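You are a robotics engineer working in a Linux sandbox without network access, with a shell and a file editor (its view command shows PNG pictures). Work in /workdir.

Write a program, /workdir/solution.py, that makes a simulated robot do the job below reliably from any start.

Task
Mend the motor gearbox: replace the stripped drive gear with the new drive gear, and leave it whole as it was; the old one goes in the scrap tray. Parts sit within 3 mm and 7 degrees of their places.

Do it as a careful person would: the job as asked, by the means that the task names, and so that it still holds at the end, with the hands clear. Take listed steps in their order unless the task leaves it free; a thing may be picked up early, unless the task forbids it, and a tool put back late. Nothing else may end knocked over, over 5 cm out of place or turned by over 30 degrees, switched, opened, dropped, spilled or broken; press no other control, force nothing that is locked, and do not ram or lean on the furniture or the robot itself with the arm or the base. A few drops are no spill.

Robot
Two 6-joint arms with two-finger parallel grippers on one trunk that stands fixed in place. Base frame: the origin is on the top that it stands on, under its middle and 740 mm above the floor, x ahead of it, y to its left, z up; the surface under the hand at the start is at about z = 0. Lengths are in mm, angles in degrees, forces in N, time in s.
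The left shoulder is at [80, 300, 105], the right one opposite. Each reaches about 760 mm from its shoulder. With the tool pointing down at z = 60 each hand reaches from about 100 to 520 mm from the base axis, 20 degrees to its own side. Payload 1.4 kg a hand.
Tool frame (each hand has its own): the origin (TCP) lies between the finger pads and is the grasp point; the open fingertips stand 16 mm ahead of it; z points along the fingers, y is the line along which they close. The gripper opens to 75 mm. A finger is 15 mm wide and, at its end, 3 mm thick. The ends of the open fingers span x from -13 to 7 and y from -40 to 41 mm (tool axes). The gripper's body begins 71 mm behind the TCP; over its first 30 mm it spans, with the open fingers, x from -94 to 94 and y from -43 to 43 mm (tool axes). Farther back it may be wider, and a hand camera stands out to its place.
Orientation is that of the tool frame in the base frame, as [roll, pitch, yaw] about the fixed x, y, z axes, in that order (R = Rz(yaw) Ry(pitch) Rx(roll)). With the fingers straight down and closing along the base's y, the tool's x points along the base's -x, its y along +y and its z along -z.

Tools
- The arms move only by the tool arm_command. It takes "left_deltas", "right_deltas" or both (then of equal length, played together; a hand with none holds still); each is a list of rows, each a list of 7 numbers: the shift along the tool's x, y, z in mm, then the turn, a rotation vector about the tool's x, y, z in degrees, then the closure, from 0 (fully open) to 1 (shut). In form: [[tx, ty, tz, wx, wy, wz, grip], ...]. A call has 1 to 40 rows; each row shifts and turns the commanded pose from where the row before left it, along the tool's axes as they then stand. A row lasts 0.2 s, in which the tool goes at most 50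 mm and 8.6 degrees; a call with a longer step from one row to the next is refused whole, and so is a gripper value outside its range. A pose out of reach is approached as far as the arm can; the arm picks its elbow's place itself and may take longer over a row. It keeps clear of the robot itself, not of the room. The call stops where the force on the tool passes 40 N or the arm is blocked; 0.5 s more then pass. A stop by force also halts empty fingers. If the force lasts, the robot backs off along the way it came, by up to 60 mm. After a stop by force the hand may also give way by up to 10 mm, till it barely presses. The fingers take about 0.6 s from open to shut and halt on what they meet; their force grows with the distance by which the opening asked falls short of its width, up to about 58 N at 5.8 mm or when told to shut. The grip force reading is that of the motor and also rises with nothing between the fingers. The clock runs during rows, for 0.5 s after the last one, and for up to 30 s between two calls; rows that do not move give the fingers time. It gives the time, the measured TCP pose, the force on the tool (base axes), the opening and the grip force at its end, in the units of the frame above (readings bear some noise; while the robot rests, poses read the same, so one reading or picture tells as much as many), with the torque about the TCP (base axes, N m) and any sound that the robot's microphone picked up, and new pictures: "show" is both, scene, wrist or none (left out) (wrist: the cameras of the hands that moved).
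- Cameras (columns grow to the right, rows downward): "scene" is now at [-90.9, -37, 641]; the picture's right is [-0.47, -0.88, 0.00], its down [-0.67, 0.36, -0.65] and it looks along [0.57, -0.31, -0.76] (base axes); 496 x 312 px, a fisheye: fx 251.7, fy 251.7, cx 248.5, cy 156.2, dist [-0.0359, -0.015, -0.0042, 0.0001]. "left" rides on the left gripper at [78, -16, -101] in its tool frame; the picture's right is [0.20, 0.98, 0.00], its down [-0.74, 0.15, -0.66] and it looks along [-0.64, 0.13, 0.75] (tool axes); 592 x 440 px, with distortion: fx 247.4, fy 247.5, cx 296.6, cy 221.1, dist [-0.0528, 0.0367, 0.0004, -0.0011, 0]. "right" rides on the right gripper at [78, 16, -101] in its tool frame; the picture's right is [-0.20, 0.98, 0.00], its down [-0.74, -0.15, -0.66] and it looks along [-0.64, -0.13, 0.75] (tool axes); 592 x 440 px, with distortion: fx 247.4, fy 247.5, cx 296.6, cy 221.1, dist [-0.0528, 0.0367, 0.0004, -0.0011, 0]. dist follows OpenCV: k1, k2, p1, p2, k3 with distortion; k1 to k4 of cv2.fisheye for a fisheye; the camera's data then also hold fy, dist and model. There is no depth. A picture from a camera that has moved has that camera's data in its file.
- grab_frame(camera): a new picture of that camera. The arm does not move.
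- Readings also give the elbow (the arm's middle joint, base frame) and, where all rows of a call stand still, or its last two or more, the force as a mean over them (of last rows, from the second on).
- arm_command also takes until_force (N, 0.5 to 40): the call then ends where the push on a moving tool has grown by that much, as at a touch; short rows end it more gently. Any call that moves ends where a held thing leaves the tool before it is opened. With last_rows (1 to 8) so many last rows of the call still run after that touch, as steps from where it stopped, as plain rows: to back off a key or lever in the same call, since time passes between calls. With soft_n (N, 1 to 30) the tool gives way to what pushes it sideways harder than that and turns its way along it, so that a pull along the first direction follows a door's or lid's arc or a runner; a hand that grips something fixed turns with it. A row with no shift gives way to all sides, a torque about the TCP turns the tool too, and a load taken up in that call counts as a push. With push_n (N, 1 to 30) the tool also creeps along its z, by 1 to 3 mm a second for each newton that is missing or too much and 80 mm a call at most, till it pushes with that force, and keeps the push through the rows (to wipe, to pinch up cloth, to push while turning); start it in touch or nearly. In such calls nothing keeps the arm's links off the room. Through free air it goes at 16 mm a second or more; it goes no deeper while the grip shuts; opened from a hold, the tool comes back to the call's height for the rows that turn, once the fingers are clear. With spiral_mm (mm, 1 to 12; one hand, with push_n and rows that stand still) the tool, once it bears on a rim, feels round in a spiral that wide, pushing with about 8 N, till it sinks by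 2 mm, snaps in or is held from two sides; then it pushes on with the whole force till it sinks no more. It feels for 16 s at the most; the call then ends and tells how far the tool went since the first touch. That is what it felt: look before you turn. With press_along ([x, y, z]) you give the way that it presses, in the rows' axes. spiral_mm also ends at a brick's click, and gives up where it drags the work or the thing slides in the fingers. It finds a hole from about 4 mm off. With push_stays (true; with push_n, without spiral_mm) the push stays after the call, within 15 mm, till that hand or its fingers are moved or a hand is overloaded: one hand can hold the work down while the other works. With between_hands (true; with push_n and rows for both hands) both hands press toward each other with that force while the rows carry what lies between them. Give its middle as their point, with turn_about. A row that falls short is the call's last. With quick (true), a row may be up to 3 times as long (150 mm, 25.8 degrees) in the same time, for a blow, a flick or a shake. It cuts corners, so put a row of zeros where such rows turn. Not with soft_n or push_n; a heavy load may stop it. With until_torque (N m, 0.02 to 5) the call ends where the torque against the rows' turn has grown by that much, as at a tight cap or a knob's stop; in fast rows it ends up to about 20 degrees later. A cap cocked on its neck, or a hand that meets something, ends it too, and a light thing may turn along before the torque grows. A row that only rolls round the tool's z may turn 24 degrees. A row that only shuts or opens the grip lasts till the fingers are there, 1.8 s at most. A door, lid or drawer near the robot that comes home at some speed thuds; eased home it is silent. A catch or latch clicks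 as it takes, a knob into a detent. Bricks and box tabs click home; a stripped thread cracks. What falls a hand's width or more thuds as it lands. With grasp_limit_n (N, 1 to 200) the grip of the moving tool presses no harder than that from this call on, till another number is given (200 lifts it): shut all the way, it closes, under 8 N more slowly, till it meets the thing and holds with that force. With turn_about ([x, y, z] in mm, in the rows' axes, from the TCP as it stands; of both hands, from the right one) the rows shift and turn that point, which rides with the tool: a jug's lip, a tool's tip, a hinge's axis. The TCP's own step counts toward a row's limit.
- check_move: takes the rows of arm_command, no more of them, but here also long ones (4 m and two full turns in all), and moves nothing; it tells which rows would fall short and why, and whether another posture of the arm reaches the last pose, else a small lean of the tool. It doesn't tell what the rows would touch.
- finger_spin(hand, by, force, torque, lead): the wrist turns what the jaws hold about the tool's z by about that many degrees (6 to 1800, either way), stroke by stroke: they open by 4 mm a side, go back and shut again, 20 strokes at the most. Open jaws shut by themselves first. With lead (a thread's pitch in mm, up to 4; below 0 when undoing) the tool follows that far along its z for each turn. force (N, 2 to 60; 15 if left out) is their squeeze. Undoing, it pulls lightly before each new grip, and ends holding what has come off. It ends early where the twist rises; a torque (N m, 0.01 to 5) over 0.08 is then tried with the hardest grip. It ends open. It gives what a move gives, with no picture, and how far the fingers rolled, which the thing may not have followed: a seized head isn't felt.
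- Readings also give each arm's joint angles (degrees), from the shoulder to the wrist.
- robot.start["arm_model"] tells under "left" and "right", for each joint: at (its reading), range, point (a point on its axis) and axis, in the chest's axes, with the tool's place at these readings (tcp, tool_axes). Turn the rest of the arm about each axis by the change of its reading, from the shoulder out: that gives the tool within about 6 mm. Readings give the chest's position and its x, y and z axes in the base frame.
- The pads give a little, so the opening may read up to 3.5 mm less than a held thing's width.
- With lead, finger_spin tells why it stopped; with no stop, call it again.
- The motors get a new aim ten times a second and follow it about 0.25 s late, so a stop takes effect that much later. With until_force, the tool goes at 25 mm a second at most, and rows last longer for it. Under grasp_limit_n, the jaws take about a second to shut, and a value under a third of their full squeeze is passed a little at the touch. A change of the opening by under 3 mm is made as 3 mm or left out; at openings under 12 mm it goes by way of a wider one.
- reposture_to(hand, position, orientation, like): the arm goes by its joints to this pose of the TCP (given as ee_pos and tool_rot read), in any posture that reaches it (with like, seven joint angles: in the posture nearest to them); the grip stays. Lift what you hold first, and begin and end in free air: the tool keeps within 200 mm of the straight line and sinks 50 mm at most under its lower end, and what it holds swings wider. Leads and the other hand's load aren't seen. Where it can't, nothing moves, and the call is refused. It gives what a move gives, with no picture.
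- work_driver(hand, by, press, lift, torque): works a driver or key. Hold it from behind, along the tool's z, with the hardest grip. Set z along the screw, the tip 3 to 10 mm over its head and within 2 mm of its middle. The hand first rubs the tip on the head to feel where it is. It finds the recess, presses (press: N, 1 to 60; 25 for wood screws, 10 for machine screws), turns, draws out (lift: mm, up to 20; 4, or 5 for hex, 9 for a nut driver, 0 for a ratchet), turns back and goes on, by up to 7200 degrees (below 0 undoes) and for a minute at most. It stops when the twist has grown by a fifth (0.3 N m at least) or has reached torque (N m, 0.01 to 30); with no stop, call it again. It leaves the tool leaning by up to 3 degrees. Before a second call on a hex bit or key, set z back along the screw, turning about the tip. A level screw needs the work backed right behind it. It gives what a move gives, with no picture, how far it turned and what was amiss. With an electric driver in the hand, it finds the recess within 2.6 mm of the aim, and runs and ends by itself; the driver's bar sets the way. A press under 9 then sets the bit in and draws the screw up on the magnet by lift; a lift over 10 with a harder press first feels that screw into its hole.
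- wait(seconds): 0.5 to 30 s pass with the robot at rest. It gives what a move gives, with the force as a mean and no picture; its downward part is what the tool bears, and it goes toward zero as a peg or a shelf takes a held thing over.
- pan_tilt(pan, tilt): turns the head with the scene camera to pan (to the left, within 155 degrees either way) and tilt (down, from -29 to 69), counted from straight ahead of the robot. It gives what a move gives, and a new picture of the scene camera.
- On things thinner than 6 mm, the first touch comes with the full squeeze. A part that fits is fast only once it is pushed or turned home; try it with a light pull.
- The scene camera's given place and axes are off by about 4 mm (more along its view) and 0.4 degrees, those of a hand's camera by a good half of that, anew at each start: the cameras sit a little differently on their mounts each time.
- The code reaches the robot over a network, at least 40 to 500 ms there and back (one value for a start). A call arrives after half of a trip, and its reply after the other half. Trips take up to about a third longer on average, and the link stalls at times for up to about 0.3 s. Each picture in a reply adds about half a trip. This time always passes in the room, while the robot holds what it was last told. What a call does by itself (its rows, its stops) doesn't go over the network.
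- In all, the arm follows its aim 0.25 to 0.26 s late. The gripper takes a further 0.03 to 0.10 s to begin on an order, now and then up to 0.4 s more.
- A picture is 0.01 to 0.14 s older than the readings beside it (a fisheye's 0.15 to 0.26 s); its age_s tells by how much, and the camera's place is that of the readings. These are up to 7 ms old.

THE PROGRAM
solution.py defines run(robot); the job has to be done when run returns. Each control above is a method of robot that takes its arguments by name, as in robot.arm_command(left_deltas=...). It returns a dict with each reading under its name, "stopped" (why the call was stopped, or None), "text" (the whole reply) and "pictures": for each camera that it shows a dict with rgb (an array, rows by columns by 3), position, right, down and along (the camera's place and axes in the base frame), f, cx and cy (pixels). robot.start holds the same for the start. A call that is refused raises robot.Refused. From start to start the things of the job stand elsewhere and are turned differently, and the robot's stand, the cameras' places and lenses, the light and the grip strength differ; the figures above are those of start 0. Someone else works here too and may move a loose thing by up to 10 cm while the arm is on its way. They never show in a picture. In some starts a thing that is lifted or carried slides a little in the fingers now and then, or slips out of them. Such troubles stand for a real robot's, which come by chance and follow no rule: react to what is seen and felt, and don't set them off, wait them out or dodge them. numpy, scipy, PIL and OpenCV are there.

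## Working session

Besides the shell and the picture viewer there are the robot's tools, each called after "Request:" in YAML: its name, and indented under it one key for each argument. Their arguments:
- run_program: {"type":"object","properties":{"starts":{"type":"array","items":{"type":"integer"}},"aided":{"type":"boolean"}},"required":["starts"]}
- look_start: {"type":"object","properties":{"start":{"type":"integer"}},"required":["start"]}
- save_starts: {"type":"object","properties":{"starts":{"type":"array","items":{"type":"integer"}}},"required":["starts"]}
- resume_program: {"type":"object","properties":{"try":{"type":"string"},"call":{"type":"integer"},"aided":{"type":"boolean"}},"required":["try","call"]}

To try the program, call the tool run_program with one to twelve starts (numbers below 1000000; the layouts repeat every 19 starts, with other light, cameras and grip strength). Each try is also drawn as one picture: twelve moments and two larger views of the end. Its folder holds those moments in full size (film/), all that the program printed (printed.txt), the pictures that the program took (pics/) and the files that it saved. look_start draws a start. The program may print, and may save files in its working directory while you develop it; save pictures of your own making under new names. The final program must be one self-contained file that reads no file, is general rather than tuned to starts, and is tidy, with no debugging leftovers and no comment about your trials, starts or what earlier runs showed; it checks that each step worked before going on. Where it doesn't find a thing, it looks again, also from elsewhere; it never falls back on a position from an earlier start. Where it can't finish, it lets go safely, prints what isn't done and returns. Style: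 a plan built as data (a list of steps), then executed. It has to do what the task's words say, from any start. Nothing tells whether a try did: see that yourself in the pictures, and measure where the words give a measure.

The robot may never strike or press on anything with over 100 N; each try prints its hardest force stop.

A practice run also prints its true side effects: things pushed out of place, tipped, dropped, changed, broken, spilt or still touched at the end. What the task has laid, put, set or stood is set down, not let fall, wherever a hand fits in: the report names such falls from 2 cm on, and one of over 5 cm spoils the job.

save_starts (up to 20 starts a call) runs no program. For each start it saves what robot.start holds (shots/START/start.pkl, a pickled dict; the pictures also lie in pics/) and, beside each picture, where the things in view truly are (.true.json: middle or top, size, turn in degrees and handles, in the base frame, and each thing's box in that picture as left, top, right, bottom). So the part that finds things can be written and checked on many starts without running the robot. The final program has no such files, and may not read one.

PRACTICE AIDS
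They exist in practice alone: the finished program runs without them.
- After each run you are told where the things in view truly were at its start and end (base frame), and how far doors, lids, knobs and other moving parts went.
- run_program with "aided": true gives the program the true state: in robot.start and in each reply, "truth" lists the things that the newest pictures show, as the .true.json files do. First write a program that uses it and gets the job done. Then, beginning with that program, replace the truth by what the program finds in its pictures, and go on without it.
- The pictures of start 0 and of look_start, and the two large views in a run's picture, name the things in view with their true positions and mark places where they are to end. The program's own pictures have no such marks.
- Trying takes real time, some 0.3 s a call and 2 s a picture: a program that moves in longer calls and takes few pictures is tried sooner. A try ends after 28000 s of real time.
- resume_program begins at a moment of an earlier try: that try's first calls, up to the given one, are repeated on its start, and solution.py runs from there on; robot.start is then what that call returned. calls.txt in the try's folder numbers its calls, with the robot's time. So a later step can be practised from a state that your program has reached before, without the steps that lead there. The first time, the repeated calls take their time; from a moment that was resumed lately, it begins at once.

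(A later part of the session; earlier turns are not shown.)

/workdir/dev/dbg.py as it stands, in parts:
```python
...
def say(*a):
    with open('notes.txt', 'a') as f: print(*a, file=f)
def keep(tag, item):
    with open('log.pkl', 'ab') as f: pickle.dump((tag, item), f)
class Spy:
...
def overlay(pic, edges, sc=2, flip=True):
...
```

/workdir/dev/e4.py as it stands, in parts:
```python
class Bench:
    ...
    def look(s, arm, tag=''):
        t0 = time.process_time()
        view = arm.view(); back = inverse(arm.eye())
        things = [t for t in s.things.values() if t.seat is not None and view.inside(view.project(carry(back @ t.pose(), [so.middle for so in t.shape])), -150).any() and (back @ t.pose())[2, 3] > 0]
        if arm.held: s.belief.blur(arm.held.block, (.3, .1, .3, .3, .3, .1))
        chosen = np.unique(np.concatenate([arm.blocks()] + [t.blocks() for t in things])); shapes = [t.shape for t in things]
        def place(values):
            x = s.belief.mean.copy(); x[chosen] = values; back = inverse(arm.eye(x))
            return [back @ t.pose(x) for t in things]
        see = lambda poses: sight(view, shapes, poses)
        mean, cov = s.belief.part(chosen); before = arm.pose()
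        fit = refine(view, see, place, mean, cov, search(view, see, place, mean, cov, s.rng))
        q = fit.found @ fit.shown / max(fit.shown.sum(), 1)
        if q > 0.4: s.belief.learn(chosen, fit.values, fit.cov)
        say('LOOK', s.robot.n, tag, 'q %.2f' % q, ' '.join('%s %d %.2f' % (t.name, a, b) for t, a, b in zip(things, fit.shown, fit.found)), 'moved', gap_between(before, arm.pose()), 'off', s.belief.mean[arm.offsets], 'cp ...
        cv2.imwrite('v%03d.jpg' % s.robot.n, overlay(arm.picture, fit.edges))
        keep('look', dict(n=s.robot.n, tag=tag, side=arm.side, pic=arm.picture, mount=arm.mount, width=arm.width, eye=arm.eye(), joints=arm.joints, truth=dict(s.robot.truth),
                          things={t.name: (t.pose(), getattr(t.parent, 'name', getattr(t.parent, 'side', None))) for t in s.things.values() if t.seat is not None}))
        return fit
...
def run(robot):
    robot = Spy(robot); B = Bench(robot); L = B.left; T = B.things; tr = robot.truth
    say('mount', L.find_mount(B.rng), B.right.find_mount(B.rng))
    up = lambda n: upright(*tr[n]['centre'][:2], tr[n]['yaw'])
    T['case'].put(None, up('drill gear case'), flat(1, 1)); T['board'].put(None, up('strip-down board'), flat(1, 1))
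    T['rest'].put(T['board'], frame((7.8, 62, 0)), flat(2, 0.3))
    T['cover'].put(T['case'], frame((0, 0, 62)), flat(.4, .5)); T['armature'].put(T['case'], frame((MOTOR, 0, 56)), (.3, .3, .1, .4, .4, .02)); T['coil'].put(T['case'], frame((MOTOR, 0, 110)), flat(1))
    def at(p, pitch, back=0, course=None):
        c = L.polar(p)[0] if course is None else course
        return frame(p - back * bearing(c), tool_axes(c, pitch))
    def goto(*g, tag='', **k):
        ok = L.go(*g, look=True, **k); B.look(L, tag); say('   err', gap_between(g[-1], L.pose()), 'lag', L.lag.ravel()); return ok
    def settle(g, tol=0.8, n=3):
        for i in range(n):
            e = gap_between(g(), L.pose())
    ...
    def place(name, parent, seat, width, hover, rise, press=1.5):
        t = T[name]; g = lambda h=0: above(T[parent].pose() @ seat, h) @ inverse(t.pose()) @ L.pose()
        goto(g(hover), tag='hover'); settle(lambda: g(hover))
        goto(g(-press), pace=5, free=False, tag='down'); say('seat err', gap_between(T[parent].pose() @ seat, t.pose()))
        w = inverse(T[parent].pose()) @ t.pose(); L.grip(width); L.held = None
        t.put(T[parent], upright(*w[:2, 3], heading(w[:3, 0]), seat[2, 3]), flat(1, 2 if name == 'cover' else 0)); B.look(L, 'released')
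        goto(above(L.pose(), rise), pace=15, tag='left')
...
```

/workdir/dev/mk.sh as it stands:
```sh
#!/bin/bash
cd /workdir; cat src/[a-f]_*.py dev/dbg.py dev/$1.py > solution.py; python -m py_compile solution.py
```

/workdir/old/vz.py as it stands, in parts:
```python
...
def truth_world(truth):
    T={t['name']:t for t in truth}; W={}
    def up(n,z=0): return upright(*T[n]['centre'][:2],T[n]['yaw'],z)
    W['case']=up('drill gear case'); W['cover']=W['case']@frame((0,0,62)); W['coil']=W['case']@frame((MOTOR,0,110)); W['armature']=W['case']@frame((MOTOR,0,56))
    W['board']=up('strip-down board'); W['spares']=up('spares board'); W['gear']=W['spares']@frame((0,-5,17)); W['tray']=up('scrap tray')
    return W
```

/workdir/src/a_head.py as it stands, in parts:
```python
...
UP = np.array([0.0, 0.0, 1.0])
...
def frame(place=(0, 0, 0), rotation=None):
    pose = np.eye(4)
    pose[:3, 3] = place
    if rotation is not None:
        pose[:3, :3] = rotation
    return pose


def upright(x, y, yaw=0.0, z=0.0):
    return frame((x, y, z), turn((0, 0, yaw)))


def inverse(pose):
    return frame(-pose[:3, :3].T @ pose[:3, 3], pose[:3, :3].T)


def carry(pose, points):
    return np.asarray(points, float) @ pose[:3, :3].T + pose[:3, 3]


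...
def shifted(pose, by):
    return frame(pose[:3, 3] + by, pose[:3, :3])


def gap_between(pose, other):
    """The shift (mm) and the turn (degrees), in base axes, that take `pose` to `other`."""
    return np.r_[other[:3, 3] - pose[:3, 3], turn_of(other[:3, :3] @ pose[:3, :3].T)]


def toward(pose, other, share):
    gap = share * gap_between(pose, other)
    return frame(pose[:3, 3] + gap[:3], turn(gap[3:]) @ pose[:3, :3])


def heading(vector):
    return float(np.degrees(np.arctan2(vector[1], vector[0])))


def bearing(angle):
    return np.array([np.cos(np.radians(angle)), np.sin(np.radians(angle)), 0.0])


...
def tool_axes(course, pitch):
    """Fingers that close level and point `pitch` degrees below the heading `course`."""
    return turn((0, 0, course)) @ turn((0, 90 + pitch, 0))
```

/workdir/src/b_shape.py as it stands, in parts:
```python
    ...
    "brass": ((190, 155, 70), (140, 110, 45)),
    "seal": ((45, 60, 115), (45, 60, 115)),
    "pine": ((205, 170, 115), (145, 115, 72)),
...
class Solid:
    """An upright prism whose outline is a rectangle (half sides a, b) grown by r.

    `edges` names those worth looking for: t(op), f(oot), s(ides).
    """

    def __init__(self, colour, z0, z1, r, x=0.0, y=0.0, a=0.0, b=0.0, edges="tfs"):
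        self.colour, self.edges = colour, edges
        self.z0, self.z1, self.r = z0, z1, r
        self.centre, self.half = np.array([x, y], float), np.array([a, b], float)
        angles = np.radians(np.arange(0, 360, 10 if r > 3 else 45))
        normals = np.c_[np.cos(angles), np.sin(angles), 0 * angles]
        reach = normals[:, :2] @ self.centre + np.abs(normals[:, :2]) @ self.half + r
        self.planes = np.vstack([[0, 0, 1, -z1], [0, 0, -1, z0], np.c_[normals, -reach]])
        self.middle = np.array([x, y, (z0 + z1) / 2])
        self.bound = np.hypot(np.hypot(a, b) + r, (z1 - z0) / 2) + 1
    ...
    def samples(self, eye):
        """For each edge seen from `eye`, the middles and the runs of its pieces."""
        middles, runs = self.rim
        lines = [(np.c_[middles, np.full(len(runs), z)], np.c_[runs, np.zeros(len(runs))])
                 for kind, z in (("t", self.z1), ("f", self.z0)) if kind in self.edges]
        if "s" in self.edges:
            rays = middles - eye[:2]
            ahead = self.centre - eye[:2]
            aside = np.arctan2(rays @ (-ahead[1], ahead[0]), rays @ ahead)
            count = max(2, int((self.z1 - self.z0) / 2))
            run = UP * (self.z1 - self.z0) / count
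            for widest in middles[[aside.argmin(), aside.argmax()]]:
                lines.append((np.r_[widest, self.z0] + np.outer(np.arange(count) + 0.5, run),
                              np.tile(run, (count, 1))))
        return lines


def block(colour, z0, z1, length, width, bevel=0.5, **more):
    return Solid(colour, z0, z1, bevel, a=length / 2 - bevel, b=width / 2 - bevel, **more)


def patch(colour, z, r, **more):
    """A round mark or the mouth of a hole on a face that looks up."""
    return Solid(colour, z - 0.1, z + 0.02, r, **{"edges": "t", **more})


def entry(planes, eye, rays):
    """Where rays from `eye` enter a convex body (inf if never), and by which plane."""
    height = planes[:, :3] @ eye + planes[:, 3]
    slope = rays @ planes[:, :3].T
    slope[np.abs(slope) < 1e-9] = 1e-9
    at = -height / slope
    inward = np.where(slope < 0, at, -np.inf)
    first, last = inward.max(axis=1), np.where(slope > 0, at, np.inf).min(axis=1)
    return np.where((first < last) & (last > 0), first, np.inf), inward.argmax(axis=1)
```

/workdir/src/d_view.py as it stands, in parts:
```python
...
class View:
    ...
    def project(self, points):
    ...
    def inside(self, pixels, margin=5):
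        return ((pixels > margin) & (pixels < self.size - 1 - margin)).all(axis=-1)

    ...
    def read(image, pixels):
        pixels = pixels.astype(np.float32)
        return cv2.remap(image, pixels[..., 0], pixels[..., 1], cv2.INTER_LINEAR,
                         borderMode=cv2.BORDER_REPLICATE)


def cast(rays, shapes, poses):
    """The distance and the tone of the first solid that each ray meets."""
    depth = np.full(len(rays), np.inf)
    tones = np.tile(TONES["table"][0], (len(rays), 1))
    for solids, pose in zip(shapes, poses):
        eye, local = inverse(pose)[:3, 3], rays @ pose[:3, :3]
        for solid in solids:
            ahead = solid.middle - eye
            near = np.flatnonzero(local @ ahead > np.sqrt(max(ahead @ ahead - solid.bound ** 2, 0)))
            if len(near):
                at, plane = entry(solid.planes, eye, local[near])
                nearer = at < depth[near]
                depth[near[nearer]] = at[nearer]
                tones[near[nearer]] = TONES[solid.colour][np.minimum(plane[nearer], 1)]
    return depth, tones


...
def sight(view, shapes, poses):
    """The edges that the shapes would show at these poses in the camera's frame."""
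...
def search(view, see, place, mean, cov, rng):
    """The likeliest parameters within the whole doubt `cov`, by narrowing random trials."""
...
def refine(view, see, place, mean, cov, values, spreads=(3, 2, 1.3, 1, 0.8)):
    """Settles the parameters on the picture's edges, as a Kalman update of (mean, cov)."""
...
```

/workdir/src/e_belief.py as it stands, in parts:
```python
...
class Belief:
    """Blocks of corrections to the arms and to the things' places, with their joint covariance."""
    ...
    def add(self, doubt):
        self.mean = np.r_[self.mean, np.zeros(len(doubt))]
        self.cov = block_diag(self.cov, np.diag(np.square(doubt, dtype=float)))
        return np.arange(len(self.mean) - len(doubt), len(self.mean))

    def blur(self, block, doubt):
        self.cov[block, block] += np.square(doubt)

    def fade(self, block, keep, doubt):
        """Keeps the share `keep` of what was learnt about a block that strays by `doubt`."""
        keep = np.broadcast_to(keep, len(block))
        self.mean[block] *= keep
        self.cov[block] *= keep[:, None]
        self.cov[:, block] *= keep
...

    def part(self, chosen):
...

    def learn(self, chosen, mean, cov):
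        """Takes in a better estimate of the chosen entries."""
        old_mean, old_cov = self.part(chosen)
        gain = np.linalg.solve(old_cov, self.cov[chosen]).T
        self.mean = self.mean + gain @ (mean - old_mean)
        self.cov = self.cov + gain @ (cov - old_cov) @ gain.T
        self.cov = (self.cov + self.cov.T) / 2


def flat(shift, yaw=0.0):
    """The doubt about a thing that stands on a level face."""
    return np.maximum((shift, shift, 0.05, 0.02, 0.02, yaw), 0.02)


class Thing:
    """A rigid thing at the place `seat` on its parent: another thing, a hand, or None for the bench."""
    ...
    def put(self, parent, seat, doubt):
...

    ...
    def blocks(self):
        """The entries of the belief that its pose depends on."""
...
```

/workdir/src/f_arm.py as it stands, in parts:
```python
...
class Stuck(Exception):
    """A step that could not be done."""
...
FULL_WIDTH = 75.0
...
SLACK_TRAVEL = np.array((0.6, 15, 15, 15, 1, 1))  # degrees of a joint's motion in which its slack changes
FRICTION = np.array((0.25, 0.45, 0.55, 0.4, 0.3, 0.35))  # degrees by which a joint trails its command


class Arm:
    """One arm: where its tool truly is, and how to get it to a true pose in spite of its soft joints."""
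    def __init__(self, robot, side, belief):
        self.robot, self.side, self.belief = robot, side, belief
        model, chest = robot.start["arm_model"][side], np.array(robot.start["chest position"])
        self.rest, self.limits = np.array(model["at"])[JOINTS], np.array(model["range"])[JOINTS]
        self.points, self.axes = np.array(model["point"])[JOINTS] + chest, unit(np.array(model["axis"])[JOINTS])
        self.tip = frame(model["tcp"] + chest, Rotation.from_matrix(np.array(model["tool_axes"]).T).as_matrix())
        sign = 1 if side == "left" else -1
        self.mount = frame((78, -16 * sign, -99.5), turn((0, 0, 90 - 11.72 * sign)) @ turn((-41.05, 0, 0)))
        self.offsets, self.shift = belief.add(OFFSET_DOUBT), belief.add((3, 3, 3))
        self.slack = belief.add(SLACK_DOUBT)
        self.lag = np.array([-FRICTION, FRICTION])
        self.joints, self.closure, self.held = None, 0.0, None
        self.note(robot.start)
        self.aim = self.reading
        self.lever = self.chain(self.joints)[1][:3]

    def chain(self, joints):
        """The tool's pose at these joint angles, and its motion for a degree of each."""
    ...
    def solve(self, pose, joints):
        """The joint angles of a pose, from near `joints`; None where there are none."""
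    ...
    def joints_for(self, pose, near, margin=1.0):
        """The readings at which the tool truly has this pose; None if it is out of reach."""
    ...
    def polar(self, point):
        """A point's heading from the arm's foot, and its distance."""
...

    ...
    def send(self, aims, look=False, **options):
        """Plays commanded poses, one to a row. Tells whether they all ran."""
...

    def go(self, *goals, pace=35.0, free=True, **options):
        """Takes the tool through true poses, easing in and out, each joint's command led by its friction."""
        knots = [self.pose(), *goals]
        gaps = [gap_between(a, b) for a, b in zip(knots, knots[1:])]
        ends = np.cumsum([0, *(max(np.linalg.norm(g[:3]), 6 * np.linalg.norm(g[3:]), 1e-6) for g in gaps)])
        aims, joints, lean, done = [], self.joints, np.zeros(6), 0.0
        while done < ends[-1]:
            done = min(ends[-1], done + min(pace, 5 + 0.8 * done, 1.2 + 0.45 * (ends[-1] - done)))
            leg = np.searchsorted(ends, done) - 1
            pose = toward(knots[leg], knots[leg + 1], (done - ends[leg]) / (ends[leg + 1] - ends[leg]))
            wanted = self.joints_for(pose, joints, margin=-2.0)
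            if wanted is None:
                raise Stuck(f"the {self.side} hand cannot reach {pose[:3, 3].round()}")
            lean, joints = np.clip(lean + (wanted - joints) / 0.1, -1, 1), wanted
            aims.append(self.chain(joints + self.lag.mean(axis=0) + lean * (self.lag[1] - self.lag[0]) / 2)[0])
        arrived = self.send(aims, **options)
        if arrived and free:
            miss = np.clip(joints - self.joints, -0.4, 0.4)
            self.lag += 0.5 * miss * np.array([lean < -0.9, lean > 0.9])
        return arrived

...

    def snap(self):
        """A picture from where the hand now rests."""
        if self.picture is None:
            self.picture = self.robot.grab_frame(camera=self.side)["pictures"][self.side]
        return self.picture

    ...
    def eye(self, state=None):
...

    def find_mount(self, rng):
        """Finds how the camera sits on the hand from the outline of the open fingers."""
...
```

```bash
cd /workdir; 
python - <<'E'
s=open('src/b_shape.py').read()
s=s.replace('''    `edges` names those worth looking for: t(op), f(oot), s(ides).
    """

    def __init__(self, colour, z0, z1, r, x=0.0, y=0.0, a=0.0, b=0.0, edges="tfs"):
        self.colour, self.edges = colour, edges''','''    `edges` names those worth looking for: t(op), f(oot), s(ides). A `hollow` one is open at the top.
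    """

    def __init__(self, colour, z0, z1, r, x=0.0, y=0.0, a=0.0, b=0.0, edges="tfs", hollow=False):
        self.colour, self.edges, self.hollow = colour, edges, hollow''')
s=s.replace('''        return lines

''','''        return lines

    def distance(self, points):
        aside = np.linalg.norm(np.maximum(np.abs(points[:, :2] - self.centre) - self.half, 0), axis=1) - self.r
        above = np.maximum(self.z0 - points[:, 2], points[:, 2] - self.z1)
        return np.hypot(np.maximum(np.abs(aside) if self.hollow else aside, 0), np.maximum(above, 0))

''')
s=s.replace('''def entry(planes, eye, rays):
    """Where rays from `eye` enter a convex body (inf if never), and by which plane."""''','''def entry(planes, eye, rays, hollow=False):
    """Where rays from `eye` meet a convex body (inf if never), and by which plane they enter it."""''')
s=s.replace('''    return np.where((first < last) & (last > 0), first, np.inf), inward.argmax(axis=1)''','''    plane = inward.argmax(axis=1)
    return np.where((first < last) & (last > 0), np.where(hollow & (plane == 0), last, first), np.inf), plane''')
s=s.replace('''    "seal": ((45, 60, 115), (45, 60, 115)),''','''    "seal": ((75, 120, 200), (75, 120, 200)),
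    "rust": ((105, 70, 48), (70, 42, 24)),
    "ratchet": ((140, 135, 130), (68, 68, 78)),
    "bush": ((140, 85, 15), (140, 85, 15)),''')
open('src/b_shape.py','w').write(s)
s=open('src/d_view.py').read()
s=s.replace("entry(solid.planes, eye, local[near])","entry(solid.planes, eye, local[near], solid.hollow)")
open('src/d_view.py','w').write(s)

s=open('src/e_belief.py').read()
s=s.replace('''def flat(shift''','''    def observe(self, slopes, seen, doubt):
        """Takes in measurements that are linear in the state."""
        gain = np.linalg.solve(slopes @ self.cov @ slopes.T + np.diag(np.square(doubt)), slopes @ self.cov).T
        self.mean = self.mean + gain @ (seen - slopes @ self.mean)
        self.cov = self.cov - gain @ slopes @ self.cov


def flat(shift''').replace("self.cov.T) / 2\n\n\n    def observe","self.cov.T) / 2\n\n    def observe")
open('src/e_belief.py','w').write(s)

s=open('src/f_arm.py').read()
s=s.replace('''FRICTION = np.array((0.25, 0.45, 0.55, 0.4, 0.3, 0.35))  # degrees by which a joint trails its command
''','''FRICTION = (0.2, 0.42, 0.52, 0.38, 0.28, 0.33)  # degrees by which a joint trails its command
STIFFNESS = np.array((80, 80, 80, 10, 10, 10))  # N m a radian
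''')
s=s.replace('''        self.lag = np.array([-FRICTION, FRICTION])
''','''        self.servo = Belief()
        self.friction, self.droop, self.load = (self.servo.add(doubt) for doubt in ([0.1] * 6, [0.15] * 6, [0.0]))
        self.servo.mean[self.friction] = FRICTION
''')
a=s.index("    def go(self"); b=s.index("    def snap(self")
s=s[:a]+'''    def bear(self, weight):
        """From now on the hand bears about this weight."""
        self.servo.fade(self.load, 0.0, 0.2 * weight)
        self.servo.mean[self.load] = weight

    def lead(self, joints, lean):
        """How far each joint's command must lead it, for a unit of each of the servo's figures."""
        give = self.chain(joints)[1][2] * np.degrees(np.degrees(1e-3)) / STIFFNESS
        return np.c_[np.diag(lean), np.eye(6), give]

    def command(self, joints, lean, press=0.0):
        lead = self.lead(joints, lean)
        return joints + lead @ self.servo.mean - lead[:, -1] * press

    def go(self, *goals, pace=35.0, press=None, **options):
        """Takes the tool through true poses, easing in and out; it ends pressing down by `press` newtons."""
        knots = [self.pose(), *goals]
        gaps = [gap_between(a, b) for a, b in zip(knots, knots[1:])]
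        ends = np.cumsum([0, *(max(np.linalg.norm(g[:3]), 6 * np.linalg.norm(g[3:]), 1e-6) for g in gaps)])
        aims, joints, lean, done, start = [], self.joints, np.zeros(6), 0.0, self.joints
        while done < ends[-1]:
            done = min(ends[-1], done + min(pace, 5 + 0.8 * done, 1.2 + 0.45 * (ends[-1] - done)))
            leg = np.searchsorted(ends, done) - 1
            pose = toward(knots[leg], knots[leg + 1], (done - ends[leg]) / (ends[leg + 1] - ends[leg]))
            wanted = self.joints_for(pose, joints, margin=-2.0)
            if wanted is None:
                raise Stuck(f"the {self.side} hand cannot reach {pose[:3, 3].round()}")
            lean, joints = np.clip(lean + (wanted - joints) / 0.1, -1, 1), wanted
            aims.append(self.chain(self.command(joints, lean))[0])
        if press:
            aims += [self.chain(self.command(joints, lean, share * press))[0] for share in (0.5, 1)]
        arrived = self.send(aims, **options)
        if arrived and press is None:
            asked = self.command(joints, lean)
            self.servo.blur(self.droop, 0.06 + 0.015 * np.minimum(np.abs(joints - start), 10))
            self.servo.observe(self.lead(joints, lean), asked - self.joints, np.where(np.abs(lean) > 0.9, 0.13, 0.5))
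        return arrived

    def grip(self, width, look=False):
        """Lets the joints go slack where they are, then opens or shuts the fingers."""
        rest = self.chain(self.command(self.joints, np.zeros(6)))[0]
        self.closure = float(np.clip(1 - width / FULL_WIDTH, 0, 1))
        return self.send([rest] * 4, look)

'''+s[b:]
open('src/f_arm.py','w').write(s)
E
cat > src/c_models.py <<'E'
SPINDLE, MOTOR = -13.0, 13.0
BOARD_TOP = 8.7
SHAPES = {
    "case": [block("iron", 0, 15, 132, 110, 1.5, edges="t"),
             Solid("iron", 15, 25, 26.3, x=SPINDLE, edges="f"),
             Solid("orange", 25, 52, 19, x=SPINDLE, edges=""),
             Solid("orange", 52, 61.6, 27.9, a=12.8, edges="ts"),
             Solid("zinc", 61.7, 66, 24.5, a=12.8, edges="", hollow=True),
             patch("bush", 62, 5, x=MOTOR),
             Solid("steel", 62, 102, 4, x=SPINDLE, edges="s")],
    "cover": [Solid("zinc", 0, 48, 28.2, a=12.7, edges="ts"), patch("hole", 48, 17.5, x=MOTOR)],
    "coil": [Solid("black", 0, 5.4, 25.7), Solid("copper", 5.4, 9.4, 24, edges=""), Solid("blue", 9.4, 44.6, 26.6),
             Solid("copper", 44.6, 48, 24, edges=""), Solid("black", 48, 52, 25.7), patch("hole", 52, 19.3)],
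    "armature": [Solid("steel", 0, 45, 4, edges="fs"), Solid("black", 45, 53, 16, edges="s"),
                 Solid("copper", 56, 64, 15.2, edges=""), Solid("blue", 64, 100, 16.8),
                 Solid("copper", 100, 108, 15.2, edges="s"), Solid("copper", 108, 125.3, 10.8, edges="ts"),
                 Solid("steel", 125.3, 138, 3.9, edges="s")],
    "bearing": [Solid("steel", 0, 8, 13, edges="fs"), patch("seal", 8.02, 10.7), patch("steel", 8.04, 7), patch("hole", 8.06, 5)],
    "ratchet": [Solid("ratchet", 0, 8, 16), patch("hole", 8, 5)],
    "spacer": [Solid("brass", 0, 8, 10), patch("hole", 8, 5)],
    "old gear": [Solid("rust", 0, 10, 20.7), patch("hole", 10, 5.0)],
    "new gear": [Solid("steel", 0, 10, 21.0), patch("hole", 10, 5.0)],
    "board": [block("pine", 0, BOARD_TOP, 270, 230, edges="t"), block("oak", BOARD_TOP, 24, 270, 7.8, y=111.1),
              *(Solid("oak", BOARD_TOP, 20, 13, x=x, y=-80, edges="") for x in (-94, -31, 31, 94))],
    "rest": [block("oak", BOARD_TOP, 64.5, 29.5, 29.5), patch("hole", 64.5, 5.5)],
    "spares": [block("pine", 0, 9, 90, 90, edges="t"), block("oak", 9, 25, 90, 7.4, y=41.3)],
    "tray": [block("red", 4, 28, 109.2, 109.2, 12, edges="t", hollow=True)],
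}


@dataclass(frozen=True)
class Part:
    """A part of the gearbox, with its foot's place in the case."""
    width: float
    weight: float
    toe: float  # the height of the fingertips over its foot when it is held
    x: float
    z: float
    mouth: float  # the height from which its foot is free of what is under it


PARTS = {
    "coil": Part(54.3, 4.0, 18, MOTOR, 110, 194),
    "armature": Part(34, 2.5, 76, MOTOR, 56, 110),
    "cover": Part(56, 1.5, 10, 0, 62, 103),
    "bearing": Part(26, 0.2, 1.5, SPINDLE, 95, 103),
    "ratchet": Part(32, 0.4, 1.5, SPINDLE, 86, 103),
    "spacer": Part(20, 0.15, 1.5, SPINDLE, 78, 103),
    "old gear": Part(42.5, 0.9, 1.5, SPINDLE, 68, 103),
    "new gear": Part(42.5, 0.9, 1.5, SPINDLE, 68, 103),
}


E
cat > dev/e5.py <<'E'
class Bench:
    def __init__(s, robot):
        s.robot = robot; s.belief = Belief(); s.rng = np.random.default_rng(0)
        s.left, s.right = Arm(robot, 'left', s.belief), Arm(robot, 'right', s.belief)
        s.things = {n: Thing(n, s.belief) for n in SHAPES}
    def look(s, arm, tag=''):
        t0 = time.process_time()
        view = arm.view(); back = inverse(arm.eye())
        things = [t for t in s.things.values() if t.seat is not None and view.inside(view.project(carry(back @ t.pose(), [so.middle for so in t.shape])), -150).any() and (back @ t.pose())[2, 3] > 0]
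        if arm.held: s.belief.blur(arm.held.block, (.3, .1, .3, .3, .3, .1))
        chosen = np.unique(np.concatenate([arm.blocks()] + [t.blocks() for t in things])); shapes = [t.shape for t in things]
        def place(values):
            x = s.belief.mean.copy(); x[chosen] = values; back = inverse(arm.eye(x))
            return [back @ t.pose(x) for t in things]
        see = lambda poses: sight(view, shapes, poses)
        mean, cov = s.belief.part(chosen); before = arm.pose()
        fit = refine(view, see, place, mean, cov, search(view, see, place, mean, cov, s.rng))
        q = fit.found @ fit.shown / max(fit.shown.sum(), 1)
        if q > 0.4: s.belief.learn(chosen, fit.values, fit.cov)
        say('LOOK', s.robot.n, tag, 'q %.2f' % q, ' '.join('%s %d %.2f' % (t.name, a, b) for t, a, b in zip(things, fit.shown, fit.found) if a > 5), 'moved', gap_between(before, arm.pose()), 'held', s.belief.mean[arm.held.block] if arm.held else '')
        cv2.imwrite('v%03d.jpg' % s.robot.n, overlay(arm.picture, fit.edges))
        keep('look', dict(n=s.robot.n, tag=tag, side=arm.side, pic=arm.picture, mount=arm.mount, width=arm.width, eye=arm.eye(), joints=arm.joints, truth=dict(s.robot.truth),
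                          things={t.name: (t.pose(), getattr(t.parent, 'name', getattr(t.parent, 'side', None))) for t in s.things.values() if t.seat is not None}))
        return fit
def above(p, h): return shifted(p, UP * h)
def run(robot):
    robot = Spy(robot); B = Bench(robot); L = B.left; T = B.things; tr = robot.truth
    say('mount', L.find_mount(B.rng), B.right.find_mount(B.rng))
    up = lambda n: upright(*tr[n]['centre'][:2], tr[n]['yaw'])
    T['case'].put(None, up('drill gear case'), flat(1, 1)); T['board'].put(None, up('strip-down board'), flat(1, 1))
    T['spares'].put(None, up('spares board'), flat(1, 1)); T['new gear'].put(T['spares'], frame((0, -4.6, 17)), flat(.7))
    T['rest'].put(T['board'], frame((7.8, 62, 0)), flat(2, 0.3))
    for n, p in PARTS.items():
        if n != 'new gear': T[n].put(T['case'], frame((p.x, 0, p.z)), (.3, .3, .1, .4, .4, .02) if n == 'armature' else flat(.5, .5 * (n == 'cover')))
    def at(p, pitch, back=0, course=None):
        c = L.polar(p)[0] if course is None else course
        return frame(p - back * bearing(c), tool_axes(c, pitch))
    def goto(*g, tag='', **k):
        ok = L.go(*g, look=True, **k); e = gap_between(g[-1], L.pose()); B.look(L, tag); say('   servo err', e, 'servo', L.servo.mean); return ok
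    def settle(g, tol=0.8, n=3):
        for i in range(n):
            e = gap_between(g(), L.pose())
            if np.linalg.norm(e[:3]) < tol: break
            goto(g(), tag='settle')
        say('   settled', gap_between(g(), L.pose()))
    def grasp_of(name, pitch, course=None):
        t = T[name].pose(); R = tool_axes(L.polar(t[:3, 3])[0] if course is None else course, pitch)
        p = t[:3, 3] - R @ (1, 0, 14); p[2] = t[2, 3] + PARTS[name].toe - (R @ (5.7, 0, 16))[2]
        return inverse(t) @ frame(p, R)
    def via(p, z): c, r = L.polar(p[:3, 3]); return frame(np.r_[L.points[0, :2], z] + bearing(c) * np.clip(r, 230, 330), tool_axes(c, 58))
    def travel(g, z=215, tag='over'):
        a, b = via(L.pose(), z), via(g, z)
        goto(a, via(toward(a, b, .5), z), b, g, tag=tag)
    def pick(name, grasp, lift, rise, z=215):
        t = T[name]; g = lambda: t.pose() @ grasp
        L.closure = max(0, 1 - (PARTS[name].width + 18) / 75)
        travel(above(g(), rise), z, tag='over ' + name); goto(g(), tag='at ' + name); settle(g, 1.0)
        before = t.pose(); L.grip(0, True); say('grip', L.width)
        t.put(L, inverse(L.pose()) @ before, (1, 1, .5, 1, 1, 1)); L.held = t; B.look(L, 'held')
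        L.bear(PARTS[name].weight); g = above(L.pose(), lift); goto(above(L.pose(), lift / 2), pace=8, tag='lifting'); goto(g, pace=8, tag='lifted')
        if gap_between(g, L.pose())[2] < -3: goto(g, tag='lifted more')
    def place(name, parent, seat, hover, rise, z=215):
        t = T[name]; g = lambda h=0: above(T[parent].pose() @ seat, h) @ inverse(t.pose()) @ L.pose()
        travel(g(hover + 25), z); goto(g(hover), tag='hover'); settle(lambda: g(hover))
        if hover > 20: goto(g(hover - 15), pace=5, tag='in')
        goto(g(), pace=5, press=PARTS[name].weight + 1.5, tag='down'); say('seat err', gap_between(T[parent].pose() @ seat, t.pose()))
        w = inverse(T[parent].pose()) @ t.pose(); L.bear(0); L.grip(PARTS[name].width + 18, True); L.held = None
        t.put(T[parent], upright(*w[:2, 3], heading(w[:3, 0]), w[2, 3] if name == 'armature' else seat[2, 3]), (1, 1, 2, 1, 1, .02) if name == 'armature' else flat(1, 2 if name == 'cover' else 0)); B.look(L, 'released')
        goto(above(L.pose(), rise), pace=15, tag='left')
    def spot(name, parent, x, y, z):
        w = carry(T[parent].pose(), (x, y, z)); turnby = L.polar(w)[0] - heading(L.pose()[:3, 1]) + 90
        return inverse(T[parent].pose()) @ upright(*w[:2], heading(T[name].pose()[:3, 0]) + turnby, z)
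    G = T['case'].pose()[:3, 3]; Bd = T['board'].pose()[:3, 3]
    def survey(z):
        travel(at(G + UP * (z + 50), 60, 70), tag='survey')
        for c, d, h, p in ((25, 75, 0, 55), (-25, 75, 0, 65)): goto(at(G + UP * (z + h), p, d + 20 * (z > 140), L.polar(G)[0] + c), tag='survey')
        goto(at(G + UP * (z + 50), 60, 70), tag='survey')
    goto(at(Bd + UP * 140, 75, -40), tag='board')
    travel(at(G + UP * 170, 60, 100), 225)
    L.go(at(G + UP * 230, 58, 70))
    pick('coil', grasp_of('coil', 56), 95, 75, 235)
    place('coil', 'board', spot('coil', 'board', -95, 50, BOARD_TOP), 10, 60, 240)
    survey(170)
    pick('armature', grasp_of('armature', 60), 66, 70, 225)
    place('armature', 'rest', spot('armature', 'rest', 0, 0, 19), 52, 70, 225)
    survey(125)
    pick('cover', grasp_of('cover', 75, heading(T['case'].pose()[:3, 0])), 50, 48)
    place('cover', 'board', spot('cover', 'board', -75, -18, BOARD_TOP), 10, 60, 225)
    survey(115)
    for n, x, y in (('bearing', 110, 70), ('ratchet', 105, 20), ('spacer', 100, -25), ('old gear', 45, -25)):
        pick(n, grasp_of(n, 80), 112 - PARTS[n].z, 112 - PARTS[n].z, 190)
        place(n, 'board', spot(n, 'board', x, y, BOARD_TOP), 8, 25, 190)
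        if n != 'ratchet': survey(115)
    L.go(via(L.pose(), 215))
E
dev/mk.sh e5
```

```text
(no output)
```

Request:
run_program:
  starts: [5]
  aided: true

```text
start 5: the program ran to its end; ended at 391 s after 124 calls; force stops 0; side effects: gc armature is still touched; picture: runs/006_start5/film.png
truly, at the start (base frame, mm): drill gear case middle [340.0, 111.0, 51.0], turned -107.0 degrees; drive gear middle [331.0, -65.0, 22.0], turned -93.0 degrees; armature middle [336.0, 99.0, 125.0], turned -107.0 degrees; field coil middle [336.0, 99.0, 136.0], turned -107.0 degrees; gear cover middle [340.0, 111.0, 86.0], turned -107.0 degrees; scrap top [318.0, -229.0, 4.0], turned -80.0 degrees; scrap tray middle [318.0, -229.0, 14.0], turned -80.0 degrees; strip-down board middle [280.0, 402.0, 33.0], turned -105.0 degrees; spares board middle [336.0, -65.0, 13.0], turned -93.0 degrees; gearbox leaflet middle [561.0, 51.0, 133.0], turned -90.0 degrees
truly, at the end (base frame, mm): drill gear case middle [340.0, 111.0, 51.0], turned -107.0 degrees; drive gear middle [331.0, -65.0, 22.0], turned -93.0 degrees; spindle spacer middle [232.0, 313.0, 13.0], turned -70.0 degrees; hammer ratchet middle [272.0, 295.0, 14.0], turned -77.0 degrees; ball bearing middle [320.0, 278.0, 13.0], turned -80.0 degrees; armature middle [341.0, 379.0, 80.0], turned -41.0 degrees; field coil middle [356.0, 480.0, 35.0], turned -40.0 degrees; gear cover middle [284.0, 480.0, 33.0], turned 39.0 degrees; stripped drive gear middle [257.0, 362.0, 14.0], turned -57.0 degrees; scrap top [318.0, -229.0, 4.0], turned -80.0 degrees; strip-down board middle [282.0, 402.0, 33.0], turned -105.0 degrees; scrap tray middle [318.0, -229.0, 14.0], turned -80.0 degrees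; spares board middle [336.0, -65.0, 13.0], turned -93.0 degrees; gearbox leaflet middle [561.0, 51.0, 133.0], turned -90.0 degrees
```

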